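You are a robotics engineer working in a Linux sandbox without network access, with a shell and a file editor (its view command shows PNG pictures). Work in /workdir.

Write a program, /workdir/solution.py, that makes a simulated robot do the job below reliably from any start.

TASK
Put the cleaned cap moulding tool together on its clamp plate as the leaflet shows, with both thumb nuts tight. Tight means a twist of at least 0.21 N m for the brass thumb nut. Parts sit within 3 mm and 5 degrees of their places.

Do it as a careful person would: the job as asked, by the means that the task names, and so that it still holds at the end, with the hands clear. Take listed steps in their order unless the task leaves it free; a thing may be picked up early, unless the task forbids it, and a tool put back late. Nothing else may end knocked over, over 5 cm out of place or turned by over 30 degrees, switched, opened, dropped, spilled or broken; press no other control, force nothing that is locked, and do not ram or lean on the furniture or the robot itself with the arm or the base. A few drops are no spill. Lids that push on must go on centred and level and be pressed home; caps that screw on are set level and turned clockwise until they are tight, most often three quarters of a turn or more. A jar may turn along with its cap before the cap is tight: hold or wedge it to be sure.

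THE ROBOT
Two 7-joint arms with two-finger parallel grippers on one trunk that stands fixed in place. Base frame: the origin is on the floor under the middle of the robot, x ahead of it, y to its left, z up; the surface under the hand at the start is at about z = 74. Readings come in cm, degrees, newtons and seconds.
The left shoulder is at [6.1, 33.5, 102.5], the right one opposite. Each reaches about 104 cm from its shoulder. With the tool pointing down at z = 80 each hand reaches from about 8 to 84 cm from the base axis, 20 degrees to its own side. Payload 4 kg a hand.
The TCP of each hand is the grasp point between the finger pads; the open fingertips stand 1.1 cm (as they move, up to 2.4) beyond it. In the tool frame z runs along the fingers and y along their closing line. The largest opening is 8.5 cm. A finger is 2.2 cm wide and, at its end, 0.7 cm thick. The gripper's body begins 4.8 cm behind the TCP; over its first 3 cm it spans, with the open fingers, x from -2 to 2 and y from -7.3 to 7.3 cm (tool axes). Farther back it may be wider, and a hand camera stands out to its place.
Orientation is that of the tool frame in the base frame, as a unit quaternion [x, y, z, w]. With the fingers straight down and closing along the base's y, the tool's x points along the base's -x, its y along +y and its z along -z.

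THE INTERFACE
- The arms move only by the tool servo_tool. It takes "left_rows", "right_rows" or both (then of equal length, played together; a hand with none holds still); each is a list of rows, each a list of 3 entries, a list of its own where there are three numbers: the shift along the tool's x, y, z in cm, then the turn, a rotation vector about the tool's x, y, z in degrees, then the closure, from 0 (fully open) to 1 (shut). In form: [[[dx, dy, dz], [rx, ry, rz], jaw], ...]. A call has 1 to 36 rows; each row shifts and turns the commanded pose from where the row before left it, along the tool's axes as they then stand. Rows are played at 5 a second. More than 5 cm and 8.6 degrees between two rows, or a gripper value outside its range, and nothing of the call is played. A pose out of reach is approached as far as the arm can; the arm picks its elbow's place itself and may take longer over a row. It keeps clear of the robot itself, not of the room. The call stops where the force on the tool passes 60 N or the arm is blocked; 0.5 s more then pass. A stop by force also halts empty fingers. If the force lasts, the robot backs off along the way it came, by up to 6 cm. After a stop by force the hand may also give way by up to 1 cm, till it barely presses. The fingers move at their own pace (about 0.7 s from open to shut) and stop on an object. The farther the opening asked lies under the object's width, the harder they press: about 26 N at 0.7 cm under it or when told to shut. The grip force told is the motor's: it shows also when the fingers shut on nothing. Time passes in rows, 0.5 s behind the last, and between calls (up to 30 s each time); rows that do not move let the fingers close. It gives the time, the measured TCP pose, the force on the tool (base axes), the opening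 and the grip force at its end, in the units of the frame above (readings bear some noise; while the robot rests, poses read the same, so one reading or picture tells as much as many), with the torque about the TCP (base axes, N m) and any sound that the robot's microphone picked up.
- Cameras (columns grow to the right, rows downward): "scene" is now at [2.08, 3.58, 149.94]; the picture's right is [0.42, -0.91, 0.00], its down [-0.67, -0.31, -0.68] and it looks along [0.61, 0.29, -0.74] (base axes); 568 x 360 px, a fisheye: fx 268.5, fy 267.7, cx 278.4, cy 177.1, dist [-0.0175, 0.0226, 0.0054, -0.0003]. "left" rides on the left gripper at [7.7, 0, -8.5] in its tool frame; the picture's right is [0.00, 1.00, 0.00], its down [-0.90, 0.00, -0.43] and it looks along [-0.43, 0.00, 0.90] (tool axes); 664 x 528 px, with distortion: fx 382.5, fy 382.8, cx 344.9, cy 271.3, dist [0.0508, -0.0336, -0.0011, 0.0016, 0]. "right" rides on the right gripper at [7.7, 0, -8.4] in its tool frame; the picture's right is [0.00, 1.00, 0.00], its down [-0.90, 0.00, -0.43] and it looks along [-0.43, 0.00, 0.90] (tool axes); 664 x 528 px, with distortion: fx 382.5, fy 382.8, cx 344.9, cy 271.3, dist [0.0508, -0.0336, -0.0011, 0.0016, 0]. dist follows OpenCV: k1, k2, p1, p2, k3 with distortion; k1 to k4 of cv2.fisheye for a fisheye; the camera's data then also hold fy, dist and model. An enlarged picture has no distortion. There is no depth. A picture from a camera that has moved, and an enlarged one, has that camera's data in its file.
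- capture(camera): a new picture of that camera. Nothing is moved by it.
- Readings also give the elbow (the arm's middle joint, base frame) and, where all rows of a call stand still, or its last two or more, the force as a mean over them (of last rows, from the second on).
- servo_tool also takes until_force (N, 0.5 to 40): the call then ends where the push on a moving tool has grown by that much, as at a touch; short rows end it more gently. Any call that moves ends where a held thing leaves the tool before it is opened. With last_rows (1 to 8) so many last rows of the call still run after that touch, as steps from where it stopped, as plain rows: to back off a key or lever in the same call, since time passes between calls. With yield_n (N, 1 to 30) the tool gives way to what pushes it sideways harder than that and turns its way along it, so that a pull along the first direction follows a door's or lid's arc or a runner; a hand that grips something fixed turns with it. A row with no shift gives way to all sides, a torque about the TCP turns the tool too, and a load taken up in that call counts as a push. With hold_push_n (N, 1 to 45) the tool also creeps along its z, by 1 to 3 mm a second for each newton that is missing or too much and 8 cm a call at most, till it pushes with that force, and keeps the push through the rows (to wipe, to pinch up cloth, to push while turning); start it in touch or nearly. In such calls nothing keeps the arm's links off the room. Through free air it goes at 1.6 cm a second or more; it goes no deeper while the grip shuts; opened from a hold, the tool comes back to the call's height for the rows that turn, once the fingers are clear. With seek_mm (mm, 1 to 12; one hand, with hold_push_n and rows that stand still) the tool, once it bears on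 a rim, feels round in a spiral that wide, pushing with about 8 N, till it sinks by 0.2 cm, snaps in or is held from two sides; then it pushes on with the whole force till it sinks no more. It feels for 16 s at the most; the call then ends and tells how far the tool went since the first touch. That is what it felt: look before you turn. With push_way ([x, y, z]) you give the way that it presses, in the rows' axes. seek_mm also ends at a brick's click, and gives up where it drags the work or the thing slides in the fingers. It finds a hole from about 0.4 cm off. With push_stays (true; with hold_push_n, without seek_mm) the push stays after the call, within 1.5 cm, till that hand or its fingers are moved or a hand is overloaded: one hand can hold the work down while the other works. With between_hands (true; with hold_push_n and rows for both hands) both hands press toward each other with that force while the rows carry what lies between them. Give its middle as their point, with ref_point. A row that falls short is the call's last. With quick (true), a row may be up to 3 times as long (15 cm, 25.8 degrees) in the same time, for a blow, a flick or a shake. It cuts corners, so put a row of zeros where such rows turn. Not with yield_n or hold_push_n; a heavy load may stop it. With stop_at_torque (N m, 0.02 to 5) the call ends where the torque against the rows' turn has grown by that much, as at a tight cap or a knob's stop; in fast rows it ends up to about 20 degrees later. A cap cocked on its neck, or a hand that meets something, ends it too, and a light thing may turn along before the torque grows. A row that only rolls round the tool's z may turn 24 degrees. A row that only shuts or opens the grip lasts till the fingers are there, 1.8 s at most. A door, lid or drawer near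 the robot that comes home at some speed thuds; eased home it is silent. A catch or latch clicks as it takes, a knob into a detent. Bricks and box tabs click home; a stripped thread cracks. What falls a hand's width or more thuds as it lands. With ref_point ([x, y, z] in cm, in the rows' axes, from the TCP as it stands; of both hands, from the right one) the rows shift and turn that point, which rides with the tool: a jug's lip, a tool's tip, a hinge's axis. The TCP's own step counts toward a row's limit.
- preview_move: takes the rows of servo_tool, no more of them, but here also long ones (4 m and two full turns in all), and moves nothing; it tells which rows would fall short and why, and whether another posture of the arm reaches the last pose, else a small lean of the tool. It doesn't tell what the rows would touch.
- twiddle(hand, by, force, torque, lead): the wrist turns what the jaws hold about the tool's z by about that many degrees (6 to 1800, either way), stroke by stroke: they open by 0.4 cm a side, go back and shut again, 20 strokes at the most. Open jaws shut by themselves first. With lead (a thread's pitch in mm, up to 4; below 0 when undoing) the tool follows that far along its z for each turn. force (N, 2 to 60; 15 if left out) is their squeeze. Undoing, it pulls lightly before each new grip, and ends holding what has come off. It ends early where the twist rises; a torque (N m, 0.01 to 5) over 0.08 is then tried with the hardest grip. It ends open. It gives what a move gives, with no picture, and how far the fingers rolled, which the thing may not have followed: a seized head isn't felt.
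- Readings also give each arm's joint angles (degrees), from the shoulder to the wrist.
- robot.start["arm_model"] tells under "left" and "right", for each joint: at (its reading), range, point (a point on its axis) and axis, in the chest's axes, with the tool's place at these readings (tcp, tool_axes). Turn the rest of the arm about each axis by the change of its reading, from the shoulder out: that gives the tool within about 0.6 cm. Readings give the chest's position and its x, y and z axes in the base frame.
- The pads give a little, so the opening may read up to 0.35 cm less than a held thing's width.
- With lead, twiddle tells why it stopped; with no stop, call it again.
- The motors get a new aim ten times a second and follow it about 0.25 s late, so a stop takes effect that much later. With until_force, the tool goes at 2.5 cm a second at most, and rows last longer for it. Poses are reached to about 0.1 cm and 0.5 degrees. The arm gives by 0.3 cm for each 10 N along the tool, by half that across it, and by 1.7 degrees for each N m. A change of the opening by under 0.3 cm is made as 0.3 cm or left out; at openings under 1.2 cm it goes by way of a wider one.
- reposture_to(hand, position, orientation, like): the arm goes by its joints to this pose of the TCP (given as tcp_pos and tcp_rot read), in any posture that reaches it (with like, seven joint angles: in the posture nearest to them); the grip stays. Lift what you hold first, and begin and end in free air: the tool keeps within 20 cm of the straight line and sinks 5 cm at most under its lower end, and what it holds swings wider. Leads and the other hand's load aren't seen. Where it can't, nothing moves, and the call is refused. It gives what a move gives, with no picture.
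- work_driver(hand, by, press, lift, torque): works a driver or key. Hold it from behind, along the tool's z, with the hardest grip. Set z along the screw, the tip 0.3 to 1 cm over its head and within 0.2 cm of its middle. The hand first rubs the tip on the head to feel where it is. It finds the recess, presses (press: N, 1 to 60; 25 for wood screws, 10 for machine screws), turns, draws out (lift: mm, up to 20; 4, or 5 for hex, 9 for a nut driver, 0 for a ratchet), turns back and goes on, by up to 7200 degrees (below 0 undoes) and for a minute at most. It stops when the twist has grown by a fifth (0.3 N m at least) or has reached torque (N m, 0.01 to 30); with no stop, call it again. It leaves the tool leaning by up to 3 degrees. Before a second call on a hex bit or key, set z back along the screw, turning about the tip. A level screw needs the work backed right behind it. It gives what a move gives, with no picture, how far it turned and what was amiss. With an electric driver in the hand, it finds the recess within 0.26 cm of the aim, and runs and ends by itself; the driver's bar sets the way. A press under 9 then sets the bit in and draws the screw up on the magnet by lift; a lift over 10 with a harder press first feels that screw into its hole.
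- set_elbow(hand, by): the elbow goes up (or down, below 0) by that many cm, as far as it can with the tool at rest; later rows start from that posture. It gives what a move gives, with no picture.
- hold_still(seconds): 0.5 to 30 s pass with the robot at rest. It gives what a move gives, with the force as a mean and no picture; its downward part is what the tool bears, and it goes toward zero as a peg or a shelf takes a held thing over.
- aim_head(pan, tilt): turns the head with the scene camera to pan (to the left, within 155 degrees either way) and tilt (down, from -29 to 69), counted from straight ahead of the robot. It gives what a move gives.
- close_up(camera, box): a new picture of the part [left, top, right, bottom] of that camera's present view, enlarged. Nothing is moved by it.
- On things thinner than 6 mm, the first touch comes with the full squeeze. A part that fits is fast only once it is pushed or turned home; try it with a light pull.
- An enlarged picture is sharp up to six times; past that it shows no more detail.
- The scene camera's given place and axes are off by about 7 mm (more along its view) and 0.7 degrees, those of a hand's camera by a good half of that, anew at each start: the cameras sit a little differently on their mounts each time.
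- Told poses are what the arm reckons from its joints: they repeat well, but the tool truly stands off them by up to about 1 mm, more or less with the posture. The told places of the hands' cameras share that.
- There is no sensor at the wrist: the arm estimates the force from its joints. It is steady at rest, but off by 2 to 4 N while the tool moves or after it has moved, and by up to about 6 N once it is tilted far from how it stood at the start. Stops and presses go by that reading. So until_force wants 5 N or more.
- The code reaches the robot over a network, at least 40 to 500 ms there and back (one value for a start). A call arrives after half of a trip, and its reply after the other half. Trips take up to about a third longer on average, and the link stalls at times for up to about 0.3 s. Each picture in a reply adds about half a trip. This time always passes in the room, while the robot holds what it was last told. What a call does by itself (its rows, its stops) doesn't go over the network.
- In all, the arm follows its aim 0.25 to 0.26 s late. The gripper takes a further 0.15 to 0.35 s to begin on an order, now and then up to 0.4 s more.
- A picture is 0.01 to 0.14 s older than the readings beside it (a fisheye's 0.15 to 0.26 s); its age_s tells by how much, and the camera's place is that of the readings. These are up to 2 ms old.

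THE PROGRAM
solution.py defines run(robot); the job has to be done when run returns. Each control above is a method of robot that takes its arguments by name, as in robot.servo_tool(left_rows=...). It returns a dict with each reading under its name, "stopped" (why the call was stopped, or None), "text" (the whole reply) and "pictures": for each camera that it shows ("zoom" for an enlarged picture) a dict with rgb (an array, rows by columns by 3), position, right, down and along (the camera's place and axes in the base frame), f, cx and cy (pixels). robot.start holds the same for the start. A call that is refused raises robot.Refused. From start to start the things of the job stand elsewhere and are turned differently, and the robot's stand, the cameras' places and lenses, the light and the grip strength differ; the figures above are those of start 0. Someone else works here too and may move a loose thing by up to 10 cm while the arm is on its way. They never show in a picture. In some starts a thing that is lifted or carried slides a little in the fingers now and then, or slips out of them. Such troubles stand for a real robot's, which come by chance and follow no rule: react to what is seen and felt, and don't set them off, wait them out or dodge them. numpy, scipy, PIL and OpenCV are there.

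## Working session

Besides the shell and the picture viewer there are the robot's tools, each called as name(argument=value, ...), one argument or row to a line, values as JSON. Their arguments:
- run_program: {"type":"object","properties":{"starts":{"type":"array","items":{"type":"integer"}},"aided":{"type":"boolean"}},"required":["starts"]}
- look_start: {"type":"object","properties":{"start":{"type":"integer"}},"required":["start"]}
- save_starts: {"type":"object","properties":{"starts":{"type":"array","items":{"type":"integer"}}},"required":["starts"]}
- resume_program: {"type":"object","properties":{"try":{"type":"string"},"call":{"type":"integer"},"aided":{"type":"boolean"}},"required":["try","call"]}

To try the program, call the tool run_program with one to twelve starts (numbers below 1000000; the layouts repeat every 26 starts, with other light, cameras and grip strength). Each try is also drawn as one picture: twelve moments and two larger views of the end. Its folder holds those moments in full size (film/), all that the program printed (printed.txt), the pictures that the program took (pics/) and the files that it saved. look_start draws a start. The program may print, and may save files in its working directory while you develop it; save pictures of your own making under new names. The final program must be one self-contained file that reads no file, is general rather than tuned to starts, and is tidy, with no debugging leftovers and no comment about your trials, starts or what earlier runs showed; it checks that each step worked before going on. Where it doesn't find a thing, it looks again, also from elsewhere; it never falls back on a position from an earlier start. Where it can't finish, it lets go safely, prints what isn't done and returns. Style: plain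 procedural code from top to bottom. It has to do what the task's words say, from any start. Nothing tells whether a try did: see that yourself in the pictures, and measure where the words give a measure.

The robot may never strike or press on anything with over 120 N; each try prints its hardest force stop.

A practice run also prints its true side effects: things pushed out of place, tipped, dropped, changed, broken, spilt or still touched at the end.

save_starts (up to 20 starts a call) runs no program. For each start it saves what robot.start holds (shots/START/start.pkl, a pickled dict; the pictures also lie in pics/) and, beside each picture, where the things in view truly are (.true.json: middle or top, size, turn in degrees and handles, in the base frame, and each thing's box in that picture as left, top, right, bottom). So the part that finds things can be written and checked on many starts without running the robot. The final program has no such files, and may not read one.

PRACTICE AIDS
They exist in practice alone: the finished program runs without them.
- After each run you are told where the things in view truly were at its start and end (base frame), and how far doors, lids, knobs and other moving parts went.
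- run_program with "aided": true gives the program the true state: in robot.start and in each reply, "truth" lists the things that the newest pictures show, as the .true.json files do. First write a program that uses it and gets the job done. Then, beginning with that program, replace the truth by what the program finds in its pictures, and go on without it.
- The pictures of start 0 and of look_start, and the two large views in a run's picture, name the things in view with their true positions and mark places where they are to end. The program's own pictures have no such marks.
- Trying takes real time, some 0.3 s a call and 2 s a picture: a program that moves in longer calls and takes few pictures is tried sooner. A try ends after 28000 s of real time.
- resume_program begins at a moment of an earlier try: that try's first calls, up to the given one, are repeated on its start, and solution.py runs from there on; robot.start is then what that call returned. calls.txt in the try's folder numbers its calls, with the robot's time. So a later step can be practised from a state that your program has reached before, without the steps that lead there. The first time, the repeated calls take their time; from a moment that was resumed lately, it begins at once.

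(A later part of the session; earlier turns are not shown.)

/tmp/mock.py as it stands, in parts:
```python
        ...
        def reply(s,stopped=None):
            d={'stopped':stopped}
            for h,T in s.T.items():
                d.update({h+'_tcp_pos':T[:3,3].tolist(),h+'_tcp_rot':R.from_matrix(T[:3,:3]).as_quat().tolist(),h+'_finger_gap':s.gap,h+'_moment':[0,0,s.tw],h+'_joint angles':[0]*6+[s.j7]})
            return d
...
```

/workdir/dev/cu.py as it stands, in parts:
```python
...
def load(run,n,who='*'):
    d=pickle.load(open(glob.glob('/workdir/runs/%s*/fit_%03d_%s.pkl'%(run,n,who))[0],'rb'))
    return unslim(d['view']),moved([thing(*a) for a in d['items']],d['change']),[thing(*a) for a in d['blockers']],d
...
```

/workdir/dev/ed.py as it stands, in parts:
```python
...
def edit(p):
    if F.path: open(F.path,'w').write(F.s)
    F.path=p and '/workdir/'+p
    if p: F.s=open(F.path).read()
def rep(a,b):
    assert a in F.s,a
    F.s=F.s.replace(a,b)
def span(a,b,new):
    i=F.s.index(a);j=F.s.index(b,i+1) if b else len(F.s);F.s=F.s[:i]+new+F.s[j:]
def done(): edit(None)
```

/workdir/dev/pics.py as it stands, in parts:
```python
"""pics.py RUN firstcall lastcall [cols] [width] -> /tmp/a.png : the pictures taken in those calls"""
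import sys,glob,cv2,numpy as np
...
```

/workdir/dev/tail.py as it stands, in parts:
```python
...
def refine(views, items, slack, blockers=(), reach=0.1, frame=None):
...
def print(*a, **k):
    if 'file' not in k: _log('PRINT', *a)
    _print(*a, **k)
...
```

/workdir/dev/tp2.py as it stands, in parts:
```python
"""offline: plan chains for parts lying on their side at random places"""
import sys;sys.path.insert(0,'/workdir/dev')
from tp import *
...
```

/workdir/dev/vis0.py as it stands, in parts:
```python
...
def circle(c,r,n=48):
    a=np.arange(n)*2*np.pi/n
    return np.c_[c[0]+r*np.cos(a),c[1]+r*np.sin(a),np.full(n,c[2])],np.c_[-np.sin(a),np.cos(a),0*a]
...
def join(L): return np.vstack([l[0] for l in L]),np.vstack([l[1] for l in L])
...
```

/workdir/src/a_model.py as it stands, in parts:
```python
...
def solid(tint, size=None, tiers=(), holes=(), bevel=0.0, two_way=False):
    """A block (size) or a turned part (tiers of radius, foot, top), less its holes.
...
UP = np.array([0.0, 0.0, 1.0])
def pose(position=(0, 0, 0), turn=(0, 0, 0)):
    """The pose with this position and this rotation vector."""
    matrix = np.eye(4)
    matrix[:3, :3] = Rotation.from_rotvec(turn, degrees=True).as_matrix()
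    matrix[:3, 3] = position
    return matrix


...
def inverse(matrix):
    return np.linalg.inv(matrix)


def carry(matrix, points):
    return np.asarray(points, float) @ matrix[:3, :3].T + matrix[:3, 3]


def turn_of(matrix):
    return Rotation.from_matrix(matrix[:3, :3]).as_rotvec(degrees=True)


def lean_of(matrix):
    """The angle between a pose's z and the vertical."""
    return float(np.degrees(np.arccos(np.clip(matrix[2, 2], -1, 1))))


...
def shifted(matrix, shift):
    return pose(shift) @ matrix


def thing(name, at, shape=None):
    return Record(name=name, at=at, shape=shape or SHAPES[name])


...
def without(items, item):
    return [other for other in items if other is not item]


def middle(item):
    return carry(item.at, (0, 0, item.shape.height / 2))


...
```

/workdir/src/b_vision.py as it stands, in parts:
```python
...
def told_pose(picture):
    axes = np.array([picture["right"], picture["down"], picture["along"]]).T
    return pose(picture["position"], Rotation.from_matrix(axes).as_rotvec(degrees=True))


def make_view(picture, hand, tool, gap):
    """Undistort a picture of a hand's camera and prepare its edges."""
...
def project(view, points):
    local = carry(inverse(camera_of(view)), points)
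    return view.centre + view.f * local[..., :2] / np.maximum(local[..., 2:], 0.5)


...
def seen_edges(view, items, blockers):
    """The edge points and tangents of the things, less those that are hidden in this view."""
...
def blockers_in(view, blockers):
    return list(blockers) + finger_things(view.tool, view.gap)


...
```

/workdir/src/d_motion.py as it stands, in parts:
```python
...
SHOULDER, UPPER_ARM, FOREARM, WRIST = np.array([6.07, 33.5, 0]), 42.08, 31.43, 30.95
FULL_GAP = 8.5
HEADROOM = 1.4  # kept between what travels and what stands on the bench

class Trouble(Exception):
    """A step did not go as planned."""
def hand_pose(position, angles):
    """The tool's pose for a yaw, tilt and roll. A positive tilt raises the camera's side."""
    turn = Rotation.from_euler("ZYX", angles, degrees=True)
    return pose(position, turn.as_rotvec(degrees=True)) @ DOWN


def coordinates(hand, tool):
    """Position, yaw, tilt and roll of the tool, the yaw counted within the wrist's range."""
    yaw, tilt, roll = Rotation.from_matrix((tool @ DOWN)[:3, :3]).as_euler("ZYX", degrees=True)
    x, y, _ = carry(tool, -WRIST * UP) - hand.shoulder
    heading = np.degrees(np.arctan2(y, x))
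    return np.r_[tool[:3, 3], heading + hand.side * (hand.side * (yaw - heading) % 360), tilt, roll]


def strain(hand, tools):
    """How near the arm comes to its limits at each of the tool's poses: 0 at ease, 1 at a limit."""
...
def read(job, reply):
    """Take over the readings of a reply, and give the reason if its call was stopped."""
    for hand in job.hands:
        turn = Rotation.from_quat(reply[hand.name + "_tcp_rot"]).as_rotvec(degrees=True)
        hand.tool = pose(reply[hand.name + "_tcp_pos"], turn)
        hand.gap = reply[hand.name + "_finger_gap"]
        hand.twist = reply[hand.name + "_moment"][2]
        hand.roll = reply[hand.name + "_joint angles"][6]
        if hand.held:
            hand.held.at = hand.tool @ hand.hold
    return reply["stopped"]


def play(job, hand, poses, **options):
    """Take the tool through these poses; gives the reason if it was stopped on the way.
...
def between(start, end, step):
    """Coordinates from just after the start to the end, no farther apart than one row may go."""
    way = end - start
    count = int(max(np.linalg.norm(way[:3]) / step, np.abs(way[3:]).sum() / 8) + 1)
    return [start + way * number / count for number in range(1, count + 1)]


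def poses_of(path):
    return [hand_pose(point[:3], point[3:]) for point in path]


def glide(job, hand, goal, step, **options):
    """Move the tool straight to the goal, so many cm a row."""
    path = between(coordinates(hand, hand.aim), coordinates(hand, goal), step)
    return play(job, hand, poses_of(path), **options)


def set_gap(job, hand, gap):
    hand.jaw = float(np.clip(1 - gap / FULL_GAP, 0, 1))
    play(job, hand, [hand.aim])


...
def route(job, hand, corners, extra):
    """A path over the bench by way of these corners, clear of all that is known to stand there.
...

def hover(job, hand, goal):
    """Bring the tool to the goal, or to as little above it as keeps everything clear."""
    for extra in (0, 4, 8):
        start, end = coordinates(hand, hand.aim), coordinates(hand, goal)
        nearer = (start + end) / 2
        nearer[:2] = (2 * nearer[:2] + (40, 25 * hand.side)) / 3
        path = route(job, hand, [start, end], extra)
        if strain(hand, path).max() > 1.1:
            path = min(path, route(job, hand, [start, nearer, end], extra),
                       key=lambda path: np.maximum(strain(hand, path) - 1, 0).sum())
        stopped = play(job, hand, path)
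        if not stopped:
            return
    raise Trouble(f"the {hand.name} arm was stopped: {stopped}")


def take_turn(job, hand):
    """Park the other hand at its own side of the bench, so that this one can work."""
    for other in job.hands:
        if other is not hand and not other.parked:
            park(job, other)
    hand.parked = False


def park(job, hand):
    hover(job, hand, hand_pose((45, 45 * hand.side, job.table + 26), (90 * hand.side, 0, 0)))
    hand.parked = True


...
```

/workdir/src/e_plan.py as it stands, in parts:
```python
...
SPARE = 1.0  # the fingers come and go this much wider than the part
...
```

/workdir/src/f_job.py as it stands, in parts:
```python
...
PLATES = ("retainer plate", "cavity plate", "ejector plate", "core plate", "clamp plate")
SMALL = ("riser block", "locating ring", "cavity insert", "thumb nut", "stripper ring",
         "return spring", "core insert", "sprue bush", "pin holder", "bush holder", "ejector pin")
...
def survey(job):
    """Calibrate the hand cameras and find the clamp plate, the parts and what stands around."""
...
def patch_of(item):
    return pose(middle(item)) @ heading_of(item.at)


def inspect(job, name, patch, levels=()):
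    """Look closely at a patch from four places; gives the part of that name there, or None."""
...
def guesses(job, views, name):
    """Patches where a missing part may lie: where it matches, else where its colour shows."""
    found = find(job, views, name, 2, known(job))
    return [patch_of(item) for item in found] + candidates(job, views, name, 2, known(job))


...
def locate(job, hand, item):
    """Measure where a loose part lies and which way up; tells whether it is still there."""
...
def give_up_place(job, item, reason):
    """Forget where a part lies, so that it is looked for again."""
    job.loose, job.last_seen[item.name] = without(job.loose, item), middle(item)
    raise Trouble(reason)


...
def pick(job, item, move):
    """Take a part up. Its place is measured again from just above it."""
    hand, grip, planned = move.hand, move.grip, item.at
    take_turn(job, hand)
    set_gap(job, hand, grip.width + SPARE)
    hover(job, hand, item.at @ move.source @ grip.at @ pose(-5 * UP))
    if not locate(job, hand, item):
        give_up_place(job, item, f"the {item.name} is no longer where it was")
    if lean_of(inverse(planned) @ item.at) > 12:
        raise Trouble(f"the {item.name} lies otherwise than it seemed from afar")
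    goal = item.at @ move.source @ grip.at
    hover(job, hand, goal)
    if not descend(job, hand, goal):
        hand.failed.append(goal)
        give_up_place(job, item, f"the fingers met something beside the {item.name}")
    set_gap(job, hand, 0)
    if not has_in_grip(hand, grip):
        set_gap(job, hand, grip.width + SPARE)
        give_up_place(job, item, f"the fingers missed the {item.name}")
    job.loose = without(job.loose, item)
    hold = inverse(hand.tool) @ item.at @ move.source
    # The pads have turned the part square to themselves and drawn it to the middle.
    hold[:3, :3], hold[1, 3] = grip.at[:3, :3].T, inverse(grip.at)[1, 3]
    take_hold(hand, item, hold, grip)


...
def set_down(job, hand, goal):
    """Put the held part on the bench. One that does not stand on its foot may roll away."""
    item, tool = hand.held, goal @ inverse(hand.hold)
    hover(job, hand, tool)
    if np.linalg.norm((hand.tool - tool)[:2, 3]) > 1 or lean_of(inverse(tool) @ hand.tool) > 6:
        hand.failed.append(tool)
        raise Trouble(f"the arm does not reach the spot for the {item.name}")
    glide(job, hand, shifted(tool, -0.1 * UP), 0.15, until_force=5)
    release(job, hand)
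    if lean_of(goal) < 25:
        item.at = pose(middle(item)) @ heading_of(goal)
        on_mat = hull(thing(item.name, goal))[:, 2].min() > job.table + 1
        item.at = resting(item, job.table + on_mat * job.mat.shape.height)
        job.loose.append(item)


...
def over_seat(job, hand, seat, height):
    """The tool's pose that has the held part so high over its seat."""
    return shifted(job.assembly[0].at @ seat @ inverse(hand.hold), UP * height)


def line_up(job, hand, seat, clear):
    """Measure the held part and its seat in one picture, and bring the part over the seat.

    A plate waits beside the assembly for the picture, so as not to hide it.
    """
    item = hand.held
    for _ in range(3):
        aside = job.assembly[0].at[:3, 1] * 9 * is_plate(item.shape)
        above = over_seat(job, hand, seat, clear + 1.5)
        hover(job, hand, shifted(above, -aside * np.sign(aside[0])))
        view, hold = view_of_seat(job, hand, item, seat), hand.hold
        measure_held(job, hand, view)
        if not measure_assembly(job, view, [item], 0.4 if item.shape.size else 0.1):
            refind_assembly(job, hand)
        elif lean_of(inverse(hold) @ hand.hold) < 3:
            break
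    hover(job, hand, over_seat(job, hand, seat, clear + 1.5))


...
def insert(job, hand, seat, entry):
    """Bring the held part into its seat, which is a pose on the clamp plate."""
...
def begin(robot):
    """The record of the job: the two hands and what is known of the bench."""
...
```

```bash
cd /workdir; cat src/b_vision.py | sed -n 1,245p; cat dev/ed.py; grep -n "^def \|^[A-Z]" src/c_survey.py
```

```text
# ----------------------------------------------------------------- pictures


def told_pose(picture):
    axes = np.array([picture["right"], picture["down"], picture["along"]]).T
    return pose(picture["position"], Rotation.from_matrix(axes).as_rotvec(degrees=True))


def make_view(picture, hand, tool, gap):
    """Undistort a picture of a hand's camera and prepare its edges."""
    rgb, f = picture["rgb"], picture["f"]
    centre = np.array([picture["cx"], picture["cy"]])
    if "dist" in picture:
        lens = np.array([[f, 0, centre[0]], [0, picture["fy"], centre[1]], [0, 0, 1]])
        ideal = np.array([[f, 0, centre[0]], [0, f, centre[1]], [0, 0, 1]])
        maps = cv2.initUndistortRectifyMap(lens, np.array(picture["dist"], float), None, ideal,
                                           rgb.shape[1::-1], cv2.CV_32FC1)
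        rgb = cv2.remap(rgb, *maps, cv2.INTER_LINEAR, borderMode=cv2.BORDER_REPLICATE)
    view = Record(hand=hand, tool=tool, gap=gap, told=told_pose(picture))
    return with_edges(view, rgb, f, centre)


def shrunk(view, point):
    """A small copy of a view, for a rough search around that point."""
    factor = 25 / scale_at(view, point)
    if factor >= 1:
        return view
    rgb = cv2.resize(view.rgb, None, fx=factor, fy=factor, interpolation=cv2.INTER_AREA)
    return with_edges(view, rgb, view.f * factor, (view.centre + 0.5) * factor - 0.5)


def with_edges(view, rgb, f, centre):
    soft = cv2.GaussianBlur(np.sqrt(rgb.astype(np.float32) / 255), (0, 0), 0.9)
    dx, dy = (cv2.Sobel(soft, cv2.CV_32F, *order, scale=0.125) for order in ((1, 0), (0, 1)))
    power = (dx * dx + dy * dy).sum(2)
    faint = 3 * np.sqrt(np.median(power[:300:3, ::3])) + 0.002
    # Edge directions as doubled angles, so that dark-to-light and light-to-dark agree.
    field = np.dstack([(dx * dx - dy * dy).sum(2), 2 * (dx * dy).sum(2)])
    field /= (power + faint ** 2)[..., None]
    return Record(hand=view.hand, tool=view.tool, gap=view.gap, told=view.told, f=f, centre=centre,
                  rgb=rgb, soft=soft, field=field.astype(np.float32), faint=faint, labels=None)


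def camera_of(view):
    return view.told @ view.hand.mount


def project(view, points):
    local = carry(inverse(camera_of(view)), points)
    return view.centre + view.f * local[..., :2] / np.maximum(local[..., 2:], 0.5)


def scale_at(view, point):
    """Pixels for each cm at that point."""
    return view.f / np.linalg.norm(point - camera_of(view)[:3, 3])


def in_frame(view, pixels, margin=4):
    return np.all((pixels > margin) & (pixels < np.array(view.rgb.shape[1::-1]) - 1 - margin), -1)


def sample(image, pixels):
    pixels = pixels.astype(np.float32)
    return cv2.remap(image, pixels[..., 0], pixels[..., 1], cv2.INTER_LINEAR)


def tints_of(rgb):
    red, green, blue = np.moveaxis(np.log(rgb.astype(np.float32) + 6), -1, 0)
    return np.stack([red - green, blue - green, green], -1)


def mat_tint(views):
    """The colour of the green mat in these views, which serves as the white balance."""
    tints = np.vstack([tints_of(view.rgb[:300:4, ::4]).reshape(-1, 3) for view in views])
    return np.median(tints[(tints[:, 0] < -0.04) & (tints[:, 1] < 0.04) & (tints[:, 2] > 4)], 0)


def labels_of(view):
    """The nearest tint for each pixel; the hand's own fingers count as unseen."""
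    if view.labels is None:
        tints = tints_of(view.soft ** 2 * 255) - view.hand.white
        weights = np.float32([1, 1, 0.15])
        errors = [(((tints - np.float32(tint)) * weights) ** 2).sum(2) for tint in TINTS.values()]
        view.labels = np.argmin(errors, axis=0).astype(np.uint8)
        for block in hand_blocks(view.gap)[:8] + [(-2, 2, -7.5, 7.5, -6, -4.3)]:
            spans = [(a - 0.2, b + 0.2) for a, b in zip(block[::2], block[1::2])]
            corners = np.stack(np.meshgrid(*spans), -1).reshape(-1, 3)
            pixels = project(view, carry(view.tool, corners)).astype(np.int32)
            cv2.fillConvexPoly(view.labels, cv2.convexHull(pixels), UNSEEN)
    return view.labels


def label_at(view, points):
    pixels = project(view, points)
    inside = in_frame(view, pixels)
    x, y = np.where(inside[..., None], np.round(pixels), 0).astype(int).T
    return np.where(inside, labels_of(view)[y, x].T, UNSEEN)


# ------------------------------------------------- fitting models to pictures


def hidden(view, points, things):
    """For each point, whether one of the things hides it in this view."""
    rays = camera_of(view)[:3, 3] - points
    rays /= np.linalg.norm(rays, axis=1)[:, None]
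    probes = points[:, None] + rays[:, None] * np.geomspace(0.06, 12, 40)[:, None]
    return (distances(things, probes.reshape(-1, 3), 0.1) < -0.012).reshape(-1, 40).any(1)


def seen_edges(view, items, blockers):
    """The edge points and tangents of the things, less those that are hidden in this view."""
    eye = camera_of(view)[:3, 3]
    scale = scale_at(view, middle(items[0]))
    spacing = max(0.1, 4 / scale, items[0].shape.radius / 30)
    points, tangents = joined([edges(item, eye, spacing, item.shape.bevel * scale > 4)
                               for item in items])
    keep = in_frame(view, project(view, points))
    keep[keep] = ~hidden(view, points[keep], items + blockers)
    return points[keep], tangents[keep]


def normals_of(view, points, tangents):
    pixels = project(view, points)
    along = project(view, points + 0.01 * tangents) - pixels
    along /= np.linalg.norm(along, axis=1)[:, None] + 1e-9
    return pixels, along[:, ::-1] * (-1, 1)


def pixel_slopes(view, points):
    """How the pixel of each point changes as the point moves: points by 2 by 3."""
    camera = camera_of(view)
    local = carry(inverse(camera), points)
    across = camera[:3, :2].T[None] - (local[:, :2] / local[:, 2:])[..., None] * camera[:3, 2]
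    return across * (view.f / local[:, 2])[:, None, None]


def edge_scores(view, points, tangents, shifts):
    """For each shift of the points, the sum of their agreement with the picture's edges."""
    pixels, normals = normals_of(view, points, tangents)
    doubled = np.c_[normals[:, 0] ** 2 - normals[:, 1] ** 2, 2 * normals[:, 0] * normals[:, 1]]
    moves = shifts @ pixel_slopes(view, points).reshape(-1, 3).T
    tried = pixels + moves.reshape(len(shifts), -1, 2)
    return sample(view.field, tried).reshape(len(shifts), -1) @ doubled.astype(np.float32).ravel()


def edge_offsets(view, points, tangents, reach):
    """For each point, the offset in pixels to the picture's nearest clear edge across it.

    Also gives how that offset changes as the point moves, and whether an edge was found.
    """
    pixels, normals = normals_of(view, points, tangents)
    steps = np.arange(-reach - 2, reach + 3)
    across = pixels[:, None] + normals[:, None] * steps[:, None]
    along = (normals[:, ::-1] * (1, -1))[:, None]
    profile = sum(sample(view.soft, across + step * along) for step in (-1.2, 0, 1.2)) / 3
    slope = np.linalg.norm(profile[:, 2:] - profile[:, :-2], axis=2) / 2
    before, here, after = slope[:, :-2], slope[:, 1:-1], slope[:, 2:]
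    nearness = np.exp(-2 * (steps[2:-2] / reach) ** 2)
    is_peak = (here >= before) & (here > after)
    merit = np.where(is_peak, here / (here + 2 * view.faint) * nearness, 0)
    best = np.arange(len(points)), merit.argmax(1)
    bend = np.minimum(before[best] - 2 * here[best] + after[best], -1e-6)
    offsets = steps[2:-2][best[1]] + 0.5 * (before[best] - after[best]) / bend
    found = (merit[best] > 0) & (here[best] > 0.7 * view.faint) & in_frame(view, pixels, reach + 3)
    slopes = np.einsum("ni,nij->nj", normals, pixel_slopes(view, points))
    return np.where(found, offsets, 0), slopes, found


def edge_terms(view, points, tangents, reach):
    """Offsets and slopes of edge_offsets, weighted for a robust least-squares step."""
    offsets, slopes, found = edge_offsets(view, points, tangents, reach)
    noise = 0.3 + 0.006 * scale_at(view, points.mean(0))
    weights = found / (1 + (offsets / max(noise, reach / 4)) ** 2) * min(1, 40 / len(points))
    weights = np.sqrt(weights) / noise
    return offsets * weights, slopes * weights[:, None]


def twist_slopes(slopes, points, centre):
    """Slopes for a shift and for a turn in degrees about the centre."""
    return np.c_[slopes, np.radians(np.cross(points - centre, slopes))]


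def twist(values, centre):
    return pose(centre + values[:3], values[3:]) @ pose(-centre)


def quality(views, curves, change):
    """The mean agreement of the curves, moved by that change, with the pictures' edges."""
    in_place = np.zeros((1, 3))
    total = sum(edge_scores(view, carry(change, points), tangents @ change[:3, :3].T, in_place)[0]
                for view, (points, tangents) in zip(views, curves) if len(points))
    return float(total / (10 + sum(len(points) for points, _ in curves)))


def blockers_in(view, blockers):
    return list(blockers) + finger_things(view.tool, view.gap)


def refine(views, items, slack, blockers=(), reach=0.1, frame=None):
    """Fit a rigid group of things to the pictures' edges; gives its change of pose and the quality.

    The slack is how far it may plausibly move: along and about x, y and z of the frame.
    """
    centre, values = middle(items[0]), np.zeros(6)
    axes = np.eye(6) if frame is None else np.kron(np.eye(2), frame[:3, :3])
    stiffness = axes @ np.diag(1 / np.array(slack, float) ** 2) @ axes.T
    curves = [seen_edges(view, items, blockers_in(view, blockers)) for view in views]
    for narrowing in (1, 1, 0.7, 0.5, 0.4, 0.3, 0.3):
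        change = twist(values, centre)
        matrix, vector = stiffness.copy(), -stiffness @ values
        for view, (points, tangents) in zip(views, curves):
            if len(points) > 5:
                points = carry(change, points)
                pixels = max(2, round(reach * narrowing * scale_at(view, centre)))
                offsets, slopes = edge_terms(view, points, tangents @ change[:3, :3].T, pixels)
                slopes = twist_slopes(slopes, points, centre + values[:3])
                matrix += slopes.T @ slopes
                vector += slopes.T @ offsets
        values += np.linalg.solve(matrix, vector)
    change = twist(values, centre)
    return change, quality(views, curves, change)


def grid(spans, step):
    """Shifts on a grid that reaches so far along x, y and z."""
    axes = [np.arange(-int(span / step), int(span / step) + 1) * step for span in spans]
    return np.stack(np.meshgrid(*axes), -1).reshape(-1, 3)


def best_shift(views, items, shifts, blockers=()):
    """The shift at which the things agree best with the pictures, and that agreement."""
    scores, count = np.zeros(len(shifts)), 10
    for view in views:
        points, tangents = seen_edges(view, items, list(blockers))
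        if view.labels is not None and len(points):
            keep = label_at(view, points) != UNSEEN
            points, tangents = points[keep], tangents[keep]
        if len(points):
            stride = 1 + len(points) // 300
            scores += stride * edge_scores(view, points[::stride], tangents[::stride], shifts)
            count += len(points)
    return shifts[scores.argmax()], scores.max() / count


"""tiny edit helper: from ed import *; edit('src/x.py'); rep(a,b); between(a,b,new); done()"""
class F: path=None; s=''
def edit(p):
    if F.path: open(F.path,'w').write(F.s)
    F.path=p and '/workdir/'+p
    if p: F.s=open(F.path).read()
def rep(a,b):
    assert a in F.s,a
    F.s=F.s.replace(a,b)
def span(a,b,new):
    i=F.s.index(a);j=F.s.index(b,i+1) if b else len(F.s);F.s=F.s[:i]+new+F.s[j:]
def done(): edit(None)
3:MAP_CORNER, MAP_CELL, MAP_SIZE = np.array([14.0, -72.0]), 0.25, (344, 576)
4:SURE, LIKELY = 0.58, 0.3  # merit of a match from afar
5:SEEN = 0.38  # agreement with the edges in a close view
6:LEAFLET_LEAN = 24
7:MOUND = ((0.3, 2), (1.5, 4.5), (4, 7), (7, 9.5))  # how high cloth may lie so far in from its edge
10:def map_point(cell):
14:def tint_map(views, tint, level, others=()):
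41:def patches(views, shape, level, count, others):
67:def views_of(views, item, count=4):
75:def tint_share(views, item):
87:def levels_under(job, place, shape):
100:def ribs_under(job, plate):
108:def stances(shape, upright):
126:def holders_of(job, item):
132:def match(job, views, name, patch, upright, levels=()):
163:def candidates(job, views, name, count, others):
174:def is_vacant(patch, shape, others):
179:def stands_free(item, others):
183:def find(job, views, name, count, others):
201:def apart(item, other):
205:def find_bench(views, table):
212:def find_mat(views, table):
221:def find_leaflet(job, views):
239:def find_cloth(job, views):
255:def align_on_fingers(hand, views):
267:def calibrate(hands, views, landmarks):
```

```bash
cd /workdir; sed -n 85,200p src/c_survey.py; cat > dev/replay.py <<'E'
"""offline replay of the pictures of a final-build run"""
import sys,glob,json,pickle,types,numpy as np,cv2
from PIL import Image
S=types.ModuleType('S'); exec(compile(''.join(open(f).read() for f in sorted(glob.glob('/workdir/src/[a-z]_*.py'))),'S','exec'),S.__dict__); sys.modules['S']=S
def pic(run,n):
    f=glob.glob(f'/workdir/runs/{run}/pics/{n:03d}_*.png')[0]
    d=json.load(open(f[:-4]+'.json')); d['rgb']=np.array(Image.open(f).convert('RGB')); return d
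def view(run,n,hand,gap=8.5):
    p=pic(run,n); hand.tool=S.told_pose(p)@S.inverse(hand.eye); hand.gap=gap
    return S.make_view(p,hand,hand.tool,gap)
def surveyed(run,start):
    try: return pickle.load(open(f'/tmp/job_{run}.pkl','rb'))
    except FileNotFoundError: pass
    job=S.begin(S.Record(start=pickle.load(open(f'/workdir/shots/{start}/start.pkl','rb')))); job.robot=None
    ns=sorted(int(f.split('/')[-1].split('_')[0]) for f in glob.glob(f'/workdir/runs/{run}/pics/*.png'))[3:19]
    real=S.sweep_bench
    S.sweep_bench=lambda job,*a:[view(run,n,job.hands[i//8]) for i,n in enumerate(ns)]
    S.survey(job); S.sweep_bench=real
    pickle.dump(job,open(f'/tmp/job_{run}.pkl','wb')); return job
def draw(v,items):
    im=v.rgb[...,::-1].copy()
    for it,c in zip(items,((0,0,255),(0,255,0),(255,0,255),(0,255,255))):
        p,_=S.seen_edges(v,[it],S.blockers_in(v,[]))
        for q in S.project(v,p): cv2.circle(im,(int(q[0]),int(q[1])),2,c,-1)
    return im
E
cat > /tmp/c.py <<'E'
import sys; sys.path.insert(0,'/workdir/dev')
from replay import *
run='030_start25'; job=surveyed(run,25); R,L=job.hands
ins=[i for i in job.loose if i.name=='cavity insert']
def d(i): return np.round(S.middle(i),2).tolist(),np.round(i.at[:3,2],2).tolist(),round(getattr(i,'score',0),2),round(getattr(i,'merit',0),2)
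for i in ins: print('survey',d(i))
item=min(ins,key=lambda i:S.middle(i)[0]); T=[]
job.loose=S.without(job.loose,item)
def loc(item,n,hand):
    v=view(run,n,hand,4.4); S.look=lambda *a:v; before=S.thing(item.name,item.at.copy())
    ok=S.locate(job,hand,item); print('locate',n,ok,d(item),S.refine([v],[item],(.01,)*6)[1]); T.append(draw(v,[before,item]))
patch=S.patch_of(item); loc(item,326,R)
for ns,n in (((338,341,343,345),349),((363,365,367,369),374),((387,389,392,394),398)):
    vs=[view(run,k,R) for k in ns]; S.sweep=lambda *a:vs
    item=S.inspect(job,'cavity insert',patch); print('inspect',d(item)); T.append(draw(vs[2],[item])); loc(item,n,L)
T.append(T[0]*0); T=[cv2.resize(t,(320,254),interpolation=cv2.INTER_AREA) for t in T]
cv2.imwrite('/tmp/a.png',np.vstack([np.hstack(T[:4]),np.hstack(T[4:])]))
E
time OMP_NUM_THREADS=1 python /tmp/c.py
```

```text
def levels_under(job, place, shape):
    """The heights of the surfaces that a part at this place may rest on."""
    levels = [job.table]
    for item in [job.mat] + job.assembly + [part for part in job.loose if part.shape.size]:
        local = np.abs(carry(inverse(item.at), place)[:2]) - item.shape.half
        if item.shape.size and local.max() < shape.half.min() + 0.5:
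            if item is job.mat and local.max() < -shape.radius - 0.5:
                levels = []
            levels.append(item.at[2, 3] + item.shape.height)
    on_ribs = job.table + job.mat.shape.height + SHAPES["rib"].height
    return levels + [on_ribs] * is_plate(shape)


def ribs_under(job, plate):
    """The two ribs of the mat on which a plate waits, if it does."""
    level, x = job.table + job.mat.shape.height, 4.8 if plate.shape.half[0] < 8 else 6.0
    ribs = [thing("rib", plate.at @ pose((side * x, 0, level - plate.at[2, 3])))
            for side in (-1, 1)]
    return ribs if plate.at[2, 3] > level + 0.4 else []


def stances(shape, upright):
    """The orientations in which to look for a part: the upright ones, or all the others."""
    if shape.size:
        headings = [spin(step * 6 / shape.half.max()) for step in range(-2, 3)]
        if upright:
            return headings
        leans = [pose(turn=(roll, pitch / shape.half[0], 0))
                 for roll, pitch in product((-18, -8, 0, 8, 18), (-30, 0, 30))]
        tips = [] if is_plate(shape) else [np.eye(4), pose(turn=(90, 0, 0)), pose(turn=(0, 90, 0))]
        return ([heading @ lean for heading in headings for lean in leans]
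                + [spin(angle) @ tip for tip in tips for angle in range(0, 180, 4)])
    if upright:
        return [np.eye(4)] + ([] if shape.two_way else [pose(turn=(180, 0, 0))])
    leans = (15, 32, 50, 70, 90) + (() if shape.two_way else (108, 130, 150, 165))
    return [spin(angle) @ pose(turn=(0, lean, 0)) for lean in leans
            for angle in range(0, 360, 15 if shape.radius < 2.5 else 8)]


def holders_of(job, item):
    """The holder that a part stands in, as a list of one or none."""
    return [holder for holder in job.around if is_holder(holder.shape)
            and np.linalg.norm(holder.at[:3, 3] - item.at[:3, 3]) < 0.7]


def match(job, views, name, patch, upright, levels=()):
    """The best pose for that part at a patch, with its score by edges and its merit, or None.

    Its lowest point is sought at the levels given, or else on the surfaces that are there.
    """
    shape, tried = SHAPES[name], []
    centred = pose(-UP * shape.height / 2)
    views = views_of(views, thing(name, patch @ centred @ centred))
    if not views:
        return None
    rough = [shrunk(view, patch[:3, 3]) for view in views]
    span = 1.0 if upright else 0.8 + min(shape.radius, 4) / 3
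    shifts = grid((span, span, 0), 0.12)
    for level in levels or levels_under(job, patch[:3, 3], shape):
        for stance in stances(shape, upright):
            item = thing(name, patch @ stance @ centred)
            item.at = resting(item, level)
            shift, score = best_shift(rough, [item] + holders_of(job, item), shifts)
            sunk = distance(job.mat, middle(item)[None] + shift)[0] < -0.2
            tried.append((score - sunk, thing(name, shifted(item.at, shift))))
    fits = [item for _, item in sorted(tried, key=lambda both: -both[0])[:2 if upright else 6]]
    rise, lean = (0.02, 0.002) if upright else (0.1, 6)
    for item in fits:
        for reach in (0.25,) if upright else (0.25, 0.2):
            change, item.score = refine(views, [item] + holders_of(job, item),
                                        (0.3, 0.3, rise, lean, lean, 3), reach=reach)
            item.at = change @ item.at
        item.merit = item.score * min(1, 0.3 + 1.4 * tint_share(rough, item)) * (1 + 0.1 * upright)
    return max(fits, key=lambda item: item.merit)


def candidates(job, views, name, count, others):
    """So many patches on the bench where such a part may lie, clear of the other things."""
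    shape = SHAPES[name]
    level = job.table + 1.1 + shape.height * (0.5 if is_holder(shape) else 0.9)
    found = [pose((*holder.at[:2, 3], level)) for holder in job.around
             if (name, holder.name) == ("ejector pin", "pin holder")]
    found += [patch for patch in patches(views, shape, level, count + 8, others)
              if cv2.pointPolygonTest(job.bench, patch[:2, 3].tolist(), False) > 0]
    return [patch for patch in found if is_vacant(patch, shape, others)][:count]


def is_vacant(patch, shape, others):
    inside = carry(patch, [(0, 0, -0.3), (0, 0, -shape.height / 2)])
    return distances(others, inside, 1).max() > 0.35


def stands_free(item, others):
    return distances(others, hull(item), 1).min() > -0.25


def find(job, views, name, count, others):
    """Up to so many parts of that name, clear of the other things, the surest first."""
    shape, found = SHAPES[name], []
    places = candidates(job, views, name, 3 * count + 8, others)
    for upright in (True,) if is_holder(shape) or name == "clamp plate" else (True, False):
        tries = len(places) if upright else count + 2
        for patch in places:
            sure = [item for item in found if item.merit > SURE]
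            if len(sure) < count and tries and is_vacant(patch, shape, sure):
                tries -= 1
                item = match(job, views, name, patch, upright)
                if item and item.merit > LIKELY and stands_free(item, others):
                    found = [other for other in found
                             if other.merit > item.merit or apart(item, other)]
                    found += [item] * all(apart(item, other) for other in found)
    return sorted(found, key=lambda item: -item.merit)[:count]


survey ([59.01, -23.53, 76.18], [-0.0, 0.0, 1.0], 0.76, 0.84)
survey ([44.58, -31.0, 74.82], [0.0, -0.0, 1.0], 0.53, 0.58)
locate 326 False ([44.04, -31.01, 74.82], [-0.0, -0.0, 1.0], 0.53, 0.58) 0.24839715659618378
inspect ([44.6, -31.0, 75.59], [-0.95, 0.08, 0.29], 0.7, 0.7)
locate 349 True ([44.5, -31.01, 75.56], [-0.95, 0.08, 0.29], 0.7, 0.7) 0.6009326577186584
inspect ([44.6, -31.01, 75.56], [-0.95, 0.08, 0.3], 0.69, 0.69)
locate 374 True ([44.52, -31.03, 75.57], [-0.95, 0.08, 0.29], 0.69, 0.69) 0.7264320850372314
inspect ([44.59, -31.02, 75.55], [-0.95, 0.08, 0.29], 0.68, 0.68)
locate 398 True ([44.53, -31.09, 75.52], [-0.95, 0.08, 0.29], 0.68, 0.68) 0.693935751914978
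real	0m45.418s
user	0m46.716s
sys	0m2.144s
```

View /tmp/a.png

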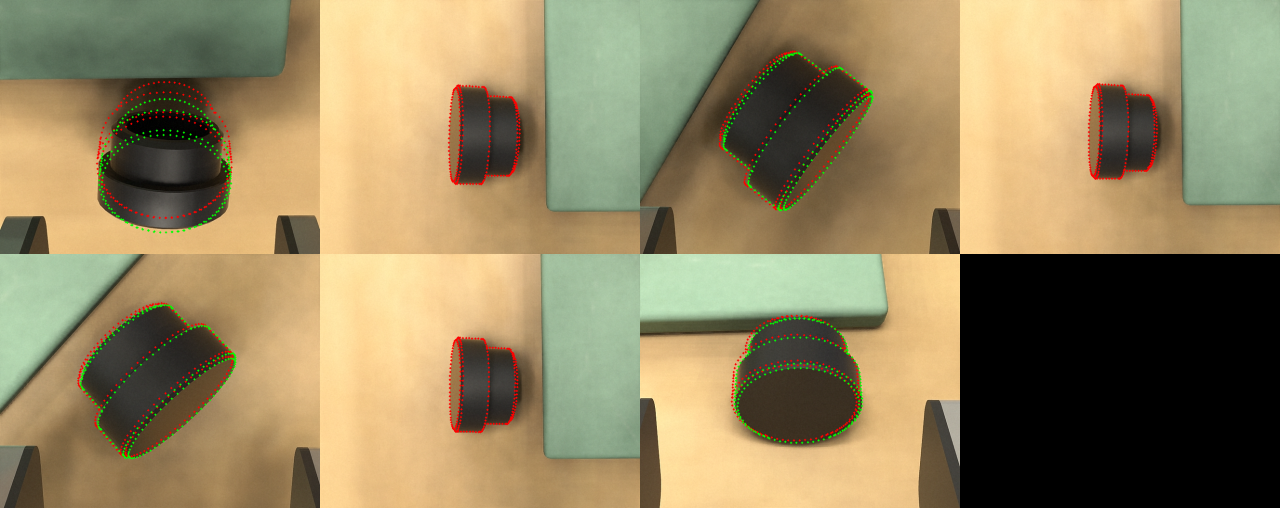

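```bash
cd /workdir; cat > /tmp/c.py <<'E'
import sys; sys.path.insert(0,'/workdir/dev')
from replay import *
run='030_start25'; job=surveyed(run,25); R,L=job.hands
ins=[i for i in job.loose if i.name=='cavity insert']
def d(i): return np.round(S.middle(i),2).tolist(),np.round(i.at[:3,2],2).tolist(),round(getattr(i,'score',0),2),round(getattr(i,'merit',0),2)
item=min(ins,key=lambda i:S.middle(i)[0]); T=[]
job.loose=[i for i in S.without(job.loose,item) if i.name in('cavity insert','thumb nut','locating ring')]
def loc(item,n,hand):
    v=view(run,n,hand,4.4); S.look=lambda *a:v; before=S.thing(item.name,item.at.copy())
    ok=S.locate(job,hand,item); print('locate',n,ok,d(item),S.refine([v],[item],(.01,)*6)[1]); T.append(draw(v,[before,item]))
real=S.match
def m(*a):
    r=real(*a); print('   match',np.round(a[3][:3,3],1),a[4],r and d(r)); return r
S.match=m
for far,ns,n in (((329,331,333,335),(338,341,343,345),349),((353,356,358,360),(363,365,367,369),374)):
    g=S.guesses(job,[view(run,k,R) for k in far],'cavity insert'); print([np.round(p[:3,3],1).tolist() for p in g])
    vs=[view(run,k,R) for k in ns]; S.sweep=lambda *a:vs
    item=S.inspect(job,'cavity insert',g[0]); print('inspect',d(item)); T.append(draw(vs[2],[item])); loc(item,n,L)
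T=[cv2.resize(t,(320,254),interpolation=cv2.INTER_AREA) for t in T]
cv2.imwrite('/tmp/a.png',np.hstack(T))
E
time OMP_NUM_THREADS=1 python /tmp/c.py
```

```text
   match [ 44.5 -31.   76.8] True ([44.41, -30.98, 74.85], [-0.0, -0.0, 1.0], 0.57, 0.63)
   match [ 44.5 -31.   76.8] False ([44.55, -30.98, 75.57], [-0.96, 0.08, 0.28], 0.62, 0.62)
[[44.4, -31.0, 74.9], [44.5, -31.0, 76.8]]
   match [ 44.4 -31.   74.9] True ([44.41, -31.08, 74.8], [-0.0, -0.0, 1.0], 0.36, 0.39)
   match [ 44.4 -31.   74.9] False ([44.6, -30.93, 75.09], [-0.22, -0.03, 0.98], 0.39, 0.39)
   match [ 44.6 -30.9  75.1] True ([44.45, -31.02, 74.86], [-0.0, 0.0, 1.0], 0.35, 0.39)
inspect ([44.6, -30.93, 75.09], [-0.22, -0.03, 0.98], 0.39, 0.39)
locate 349 False ([44.48, -30.97, 75.09], [-0.21, -0.04, 0.98], 0.39, 0.39) 0.17591866850852966
   match [ 44.5 -31.2  76.8] True ([44.4, -30.99, 74.86], [-0.0, -0.0, 1.0], 0.54, 0.6)
   match [ 44.5 -31.2  76.8] False ([44.56, -30.98, 75.51], [-0.96, 0.09, 0.28], 0.63, 0.63)
[[44.6, -31.0, 75.5], [44.5, -31.2, 76.8]]
   match [ 44.6 -31.   75.5] True ([44.43, -31.07, 74.81], [0.0, -0.0, 1.0], 0.35, 0.38)
   match [ 44.6 -31.   75.5] False ([44.59, -31.01, 75.56], [-0.95, 0.08, 0.3], 0.7, 0.7)
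   match [ 44.6 -31.   75.6] True ([44.46, -31.02, 74.89], [-0.0, 0.0, 1.0], 0.36, 0.4)
inspect ([44.59, -31.01, 75.56], [-0.95, 0.08, 0.3], 0.7, 0.7)
locate 374 True ([44.52, -31.03, 75.57], [-0.95, 0.08, 0.29], 0.7, 0.7) 0.7265887260437012
real	0m35.006s
user	0m35.896s
sys	0m1.699s
```

View /tmp/a.png

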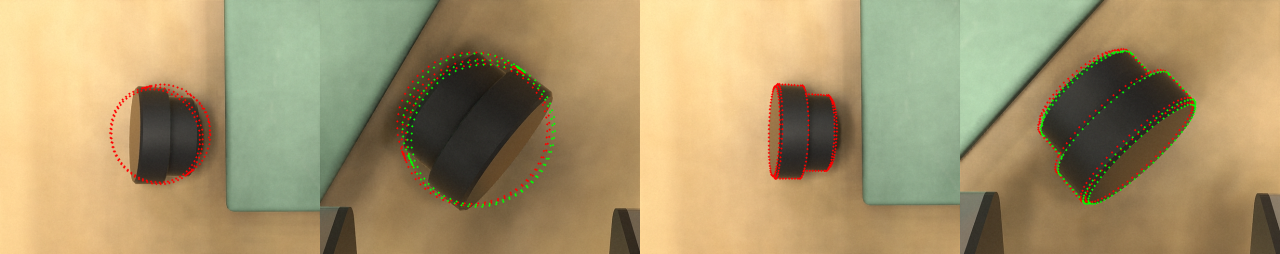

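```bash
cd /workdir; cat > /tmp/e.py <<'E'
import sys; sys.path.insert(0,'/workdir/dev')
from ed import *
edit('src/c_survey.py')
rep('''    fits = [item for _, item in sorted(tried, key=lambda both: -both[0])[:2 if upright else 6]]
''','''    ranked = [item for _, item in sorted(tried, key=lambda both: -both[0])]
    fits = ranked[:2 if upright else 6]
    # The best are often much alike, so the best of quite other stances are refined as well.
    for item in () if upright else ranked:
        if len(fits) < 9 and all(item.at[:3, 2] @ other.at[:3, 2] < 0.8 for other in fits):
            fits.append(item)
''')
edit('src/d_motion.py')
rep('''FULL_GAP = 8.5
''','''EASY_POSTURE = [-17, 20, 0, 85, 0, 80, 90]  # joint angles of either arm, with its elbow up
FULL_GAP = 8.5
''')
rep('''        hand.roll = reply[hand.name + "_joint angles"][6]
''','''        hand.bend, hand.roll = reply[hand.name + "_joint angles"][5:]
        hand.elbow = np.array(reply[hand.name + "_elbow"])
''')
span('def hover(job','def take_turn','''def easiest_route(job, hand, goal, extra):
    """The straight route to the goal, or a detour if that comes too near the arm's limits.

    A detour leads nearer to the arm, or has the hand turn or tilt earlier or later.
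    """
    start, end = coordinates(hand, hand.aim), coordinates(hand, goal)
    path = route(job, hand, [start, end], extra)
    limit = max(0.8, strain(hand, [path[0], path[-1]]).max() + 0.1)

    def excess(poses):
        return np.sum(np.maximum(strain(hand, poses) - limit, 0) ** 2)

    if not excess(path):
        return path
    half = np.array([coordinates(hand, path[len(path) // 2])[2] if axis == 2 else value
                     for axis, value in enumerate((start + end) / 2)])
    places = half[:2], (2 * half[:2] + (40, 25 * hand.side)) / 3
    corners = [np.r_[place, half[2], yaw, tilt, half[5]] for tilt, yaw, place
               in product((half[4], 0, -20), (half[3], start[3], end[3]), places)]
    corner = min(corners, key=lambda at: excess(poses_of(between(start, at, 4) + between(at, end, 4))))
    return min(path, route(job, hand, [start, corner, end], extra), key=excess)


def is_over(hand, goal, slack=1):
    """Whether the tool stands at the goal or straight above it, to so many cm."""
    turn = turn_of(inverse(goal) @ hand.tool)
    return max(np.linalg.norm((hand.tool - goal)[:2, 3]), np.linalg.norm(turn) / 6) < slack


def elbow_is_up(hand):
    way = carry(hand.tool, -WRIST * UP) - hand.shoulder
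    side = np.cross(way, UP), np.cross(way, hand.elbow - hand.shoulder)
    return side[0] @ side[1] > 0.6 * np.linalg.norm(side[0]) * np.linalg.norm(side[1])


def parking_pose(job, hand):
    return hand_pose((45, 45 * hand.side, job.table + 26), (90 * hand.side, 0, 0))


def untwist(job, hand):
    """Lift the tool, and take the arm by its joints to an easy posture at its parking place."""
    goal = parking_pose(job, hand)
    glide(job, hand, shifted(hand.aim, UP * max(0, (goal - hand.aim)[2, 3])), 2)
    read(job, job.robot.reposture_to(
        hand=hand.name, position=goal[:3, 3].tolist(), like=EASY_POSTURE,
        orientation=Rotation.from_matrix(goal[:3, :3]).as_quat().tolist()))
    hand.aim = hand.tool


def hover(job, hand, goal):
    """Bring the tool to the goal, or to as little above it as keeps everything clear.

    An arm whose wrist has flipped over or whose elbow has swung aside loses much of its reach.
    """
    for extra in (0, 4, 8):
        stopped = play(job, hand, easiest_route(job, hand, goal, extra))
        if hand.bend < 0 or not (is_over(hand, goal) or elbow_is_up(hand)):
            untwist(job, hand)
            stopped = "it got twisted"
        if not stopped:
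            return
    raise Trouble(f"the {hand.name} arm was stopped: {stopped}")


def come_over(job, hand, goal, height=0, slack=1):
    """Hover so high over the goal and check that the arm got there; else the goal is shunned."""
    hover(job, hand, shifted(goal, UP * height))
    if not is_over(hand, goal, slack):
        hand.failed.append(goal)
        raise Trouble(f"the {hand.name} arm did not get to where it was sent")


''')
rep('''    hover(job, hand, hand_pose((45, 45 * hand.side, job.table + 26), (90 * hand.side, 0, 0)))
''','''    hover(job, hand, parking_pose(job, hand))
    if not elbow_is_up(hand):
        untwist(job, hand)
''')
rep('''    half = np.array([coordinates(hand, path[len(path) // 2])[2] if axis == 2 else value
                     for axis, value in enumerate((start + end) / 2)])
    places = half[:2], (2 * half[:2] + (40, 25 * hand.side)) / 3
    corners = [np.r_[place, half[2], yaw, tilt, half[5]] for tilt, yaw, place
               in product((half[4], 0, -20), (half[3], start[3], end[3]), places)]
    corner = min(corners, key=lambda at: excess(poses_of(between(start, at, 4) + between(at, end, 4))))
''','''    half, height = (start + end) / 2, path[len(path) // 2][2, 3]
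    places = half[:2], (2 * half[:2] + (40, 25 * hand.side)) / 3
    corners = [np.r_[place, height, yaw, tilt, half[5]] for tilt, yaw, place
               in product((half[4], 0, -20), (half[3], start[3], end[3]), places)]
    corner = min(corners, key=lambda corner: excess(
        poses_of(between(start, corner, 4) + between(corner, end, 4))))
''')
edit('src/f_job.py')
rep('''    """Take a part up. Its place is measured again from just above it."""
    hand, grip, planned = move.hand, move.grip, item.at
    take_turn(job, hand)
    set_gap(job, hand, grip.width + SPARE)
    hover(job, hand, item.at @ move.source @ grip.at @ pose(-5 * UP))
''','''    """Take a part up. Its place is measured again from just above it.

    The hand's pose counts as a failed one until the part is in the grip.
    """
    hand, grip, planned = move.hand, move.grip, item.at
    take_turn(job, hand)
    set_gap(job, hand, grip.width + SPARE)
    hand.failed.append(item.at @ move.source @ grip.at)
    come_over(job, hand, hand.failed[-1] @ pose(-5 * UP), slack=3)
''')
rep('''        hand.failed.append(goal)
        give_up_place(job, item, f"the fingers met''','''        give_up_place(job, item, f"the fingers met''')
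rep('''    job.loose = without(job.loose, item)
    hold = inverse(hand.tool)''','''    hand.failed.pop()
    job.loose = without(job.loose, item)
    hold = inverse(hand.tool)''')
rep('''    hover(job, hand, tool)
    if np.linalg.norm((hand.tool - tool)[:2, 3]) > 1 or lean_of(inverse(tool) @ hand.tool) > 6:
        hand.failed.append(tool)
        raise Trouble(f"the arm does not reach the spot for the {item.name}")
''','''    come_over(job, hand, tool)
''')
rep('''    hover(job, hand, over_seat(job, hand, seat, clear + 1.5))
''','''    come_over(job, hand, over_seat(job, hand, seat, 0), clear + 1.5)
''')
done()
E
python /tmp/e.py; (OMP_NUM_THREADS=1 python /tmp/c.py > /tmp/c.out &) ; cat > /tmp/f.py <<'E'
import sys; sys.path.insert(0,'/workdir/dev')
from replay import *
import time
from S import *
job=surveyed('030_start25',25); rng=np.random.default_rng(int(sys.argv[1]))
job.assembly.append(thing("box",pose((64.2,3,74)),solid("wood",(6,22,11))))
def bend(hand,tools):
    tools = np.reshape(tools, (-1, 4, 4))
    arm = tools[:, :3, 3] - WRIST * tools[:, :3, 2] - hand.shoulder
    reach = np.linalg.norm(arm, axis=1); way = arm / reach[:, None]
    along = np.clip((UPPER_ARM ** 2 - FOREARM ** 2 + reach ** 2) / (2 * reach), 0, UPPER_ARM)[:, None]
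    up = (UP - way * way[:, 2:]) / np.hypot(way[:, :1], way[:, 1:2])
    elbow = along * way + np.sqrt(UPPER_ARM ** 2 - along ** 2) * up
    x, y, z = np.einsum("ni,nij->jn", arm - elbow, tools[:, :3, :3])
    return np.degrees(np.arctan2(np.hypot(x, y), z))
def old(job,hand,goal):
    start, end = coordinates(hand, hand.aim), coordinates(hand, goal)
    nearer = (start + end) / 2
    nearer[:2] = (2 * nearer[:2] + (40, 25 * hand.side)) / 3
    path = route(job, hand, [start, end], 0)
    if strain(hand, path).max() > 1.1:
        path = min(path, route(job, hand, [start, nearer, end], 0),key=lambda path: np.maximum(strain(hand, path) - 1, 0).sum())
    return path
def sample(h,seat=False):
    while True:
        p=(64.2,rng.uniform(-6,12),89) if seat else (rng.uniform(38,74),rng.uniform(-35,35),82)
        g=hand_pose(p,(rng.uniform(0,360),rng.uniform(-41,56) if not seat else rng.uniform(-30,40),rng.uniform(-10,10)))
        if strain(h,g)[0]<0.9: return g
res=[];t=time.time();tn=0
while time.time()-t<70:
    h=job.hands[rng.integers(2)]; h.gap=4.4; k=rng.integers(3)
    h.aim=parking_pose(job,h) if k==0 else sample(h,k==1); g=sample(h,k==2)
    a=old(job,h,g); t0=time.time(); b=easiest_route(job,h,g,0); tn+=time.time()-t0
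    res.append((bend(h,a).min(),bend(h,b).min(),strain(h,a).max(),strain(h,b).max(),len(a),len(b)))
r=np.array(res); print(len(r),'time',tn/len(r))
for lim in (5,10,15,20): print('bend<',lim,(r[:,0]<lim).sum(),(r[:,1]<lim).sum())
for lim in (1,1.1,1.3): print('strain>',lim,(r[:,2]>lim).sum(),(r[:,3]>lim).sum())
print(r[:,4:].mean(0)); print(r[(r[:,3]>1.05)].round(2))
E
OMP_NUM_THREADS=1 python /tmp/f.py 1; cat /tmp/c.out
```

```text
565 time 0.06376413623843573
bend< 5 9 0
bend< 10 19 0
bend< 15 28 0
bend< 20 37 2
strain> 1 43 6
strain> 1.1 31 1
strain> 1.3 21 0
[20.50973451 20.85663717]
[[65.11 65.11  1.09  1.09 14.   14.  ]
 [70.04 65.6   2.07  1.08 38.   43.  ]
 [55.43 55.43  2.03  1.2  40.   47.  ]]
   match [ 44.5 -31.   76.8] True ([44.41, -30.98, 74.85], [-0.0, -0.0, 1.0], 0.57, 0.63)
   match [ 44.5 -31.   76.8] False ([44.55, -30.98, 75.57], [-0.96, 0.08, 0.28], 0.62, 0.62)
[[44.4, -31.0, 74.9], [44.5, -31.0, 76.8]]
   match [ 44.4 -31.   74.9] True ([44.41, -31.08, 74.8], [-0.0, -0.0, 1.0], 0.36, 0.39)
   match [ 44.4 -31.   74.9] False ([44.6, -31.0, 75.59], [-0.95, 0.08, 0.29], 0.7, 0.7)
   match [ 44.6 -31.   75.6] True ([44.46, -31.0, 74.9], [-0.0, -0.0, 1.0], 0.35, 0.38)
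inspect ([44.6, -31.0, 75.59], [-0.95, 0.08, 0.29], 0.7, 0.7)
locate 349 True ([44.5, -31.01, 75.56], [-0.95, 0.08, 0.29], 0.7, 0.7) 0.6015592813491821
   match [ 44.5 -31.2  76.8] True ([44.4, -30.99, 74.86], [-0.0, -0.0, 1.0], 0.54, 0.6)
   match [ 44.5 -31.2  76.8] False ([44.56, -30.98, 75.51], [-0.96, 0.09, 0.28], 0.63, 0.63)
[[44.6, -31.0, 75.5], [44.5, -31.2, 76.8]]
   match [ 44.6 -31.   75.5] True ([44.43, -31.07, 74.81], [0.0, -0.0, 1.0], 0.35, 0.38)
   match [ 44.6 -31.   75.5] False ([44.59, -31.01, 75.56], [-0.95, 0.08, 0.3], 0.7, 0.7)
   match [ 44.6 -31.   75.6] True ([44.46, -31.02, 74.89], [-0.0, 0.0, 1.0], 0.36, 0.4)
inspect ([44.59, -31.01, 75.56], [-0.95, 0.08, 0.3], 0.7, 0.7)
locate 374 True ([44.52, -31.03, 75.57], [-0.95, 0.08, 0.29], 0.7, 0.7) 0.7265887260437012
```

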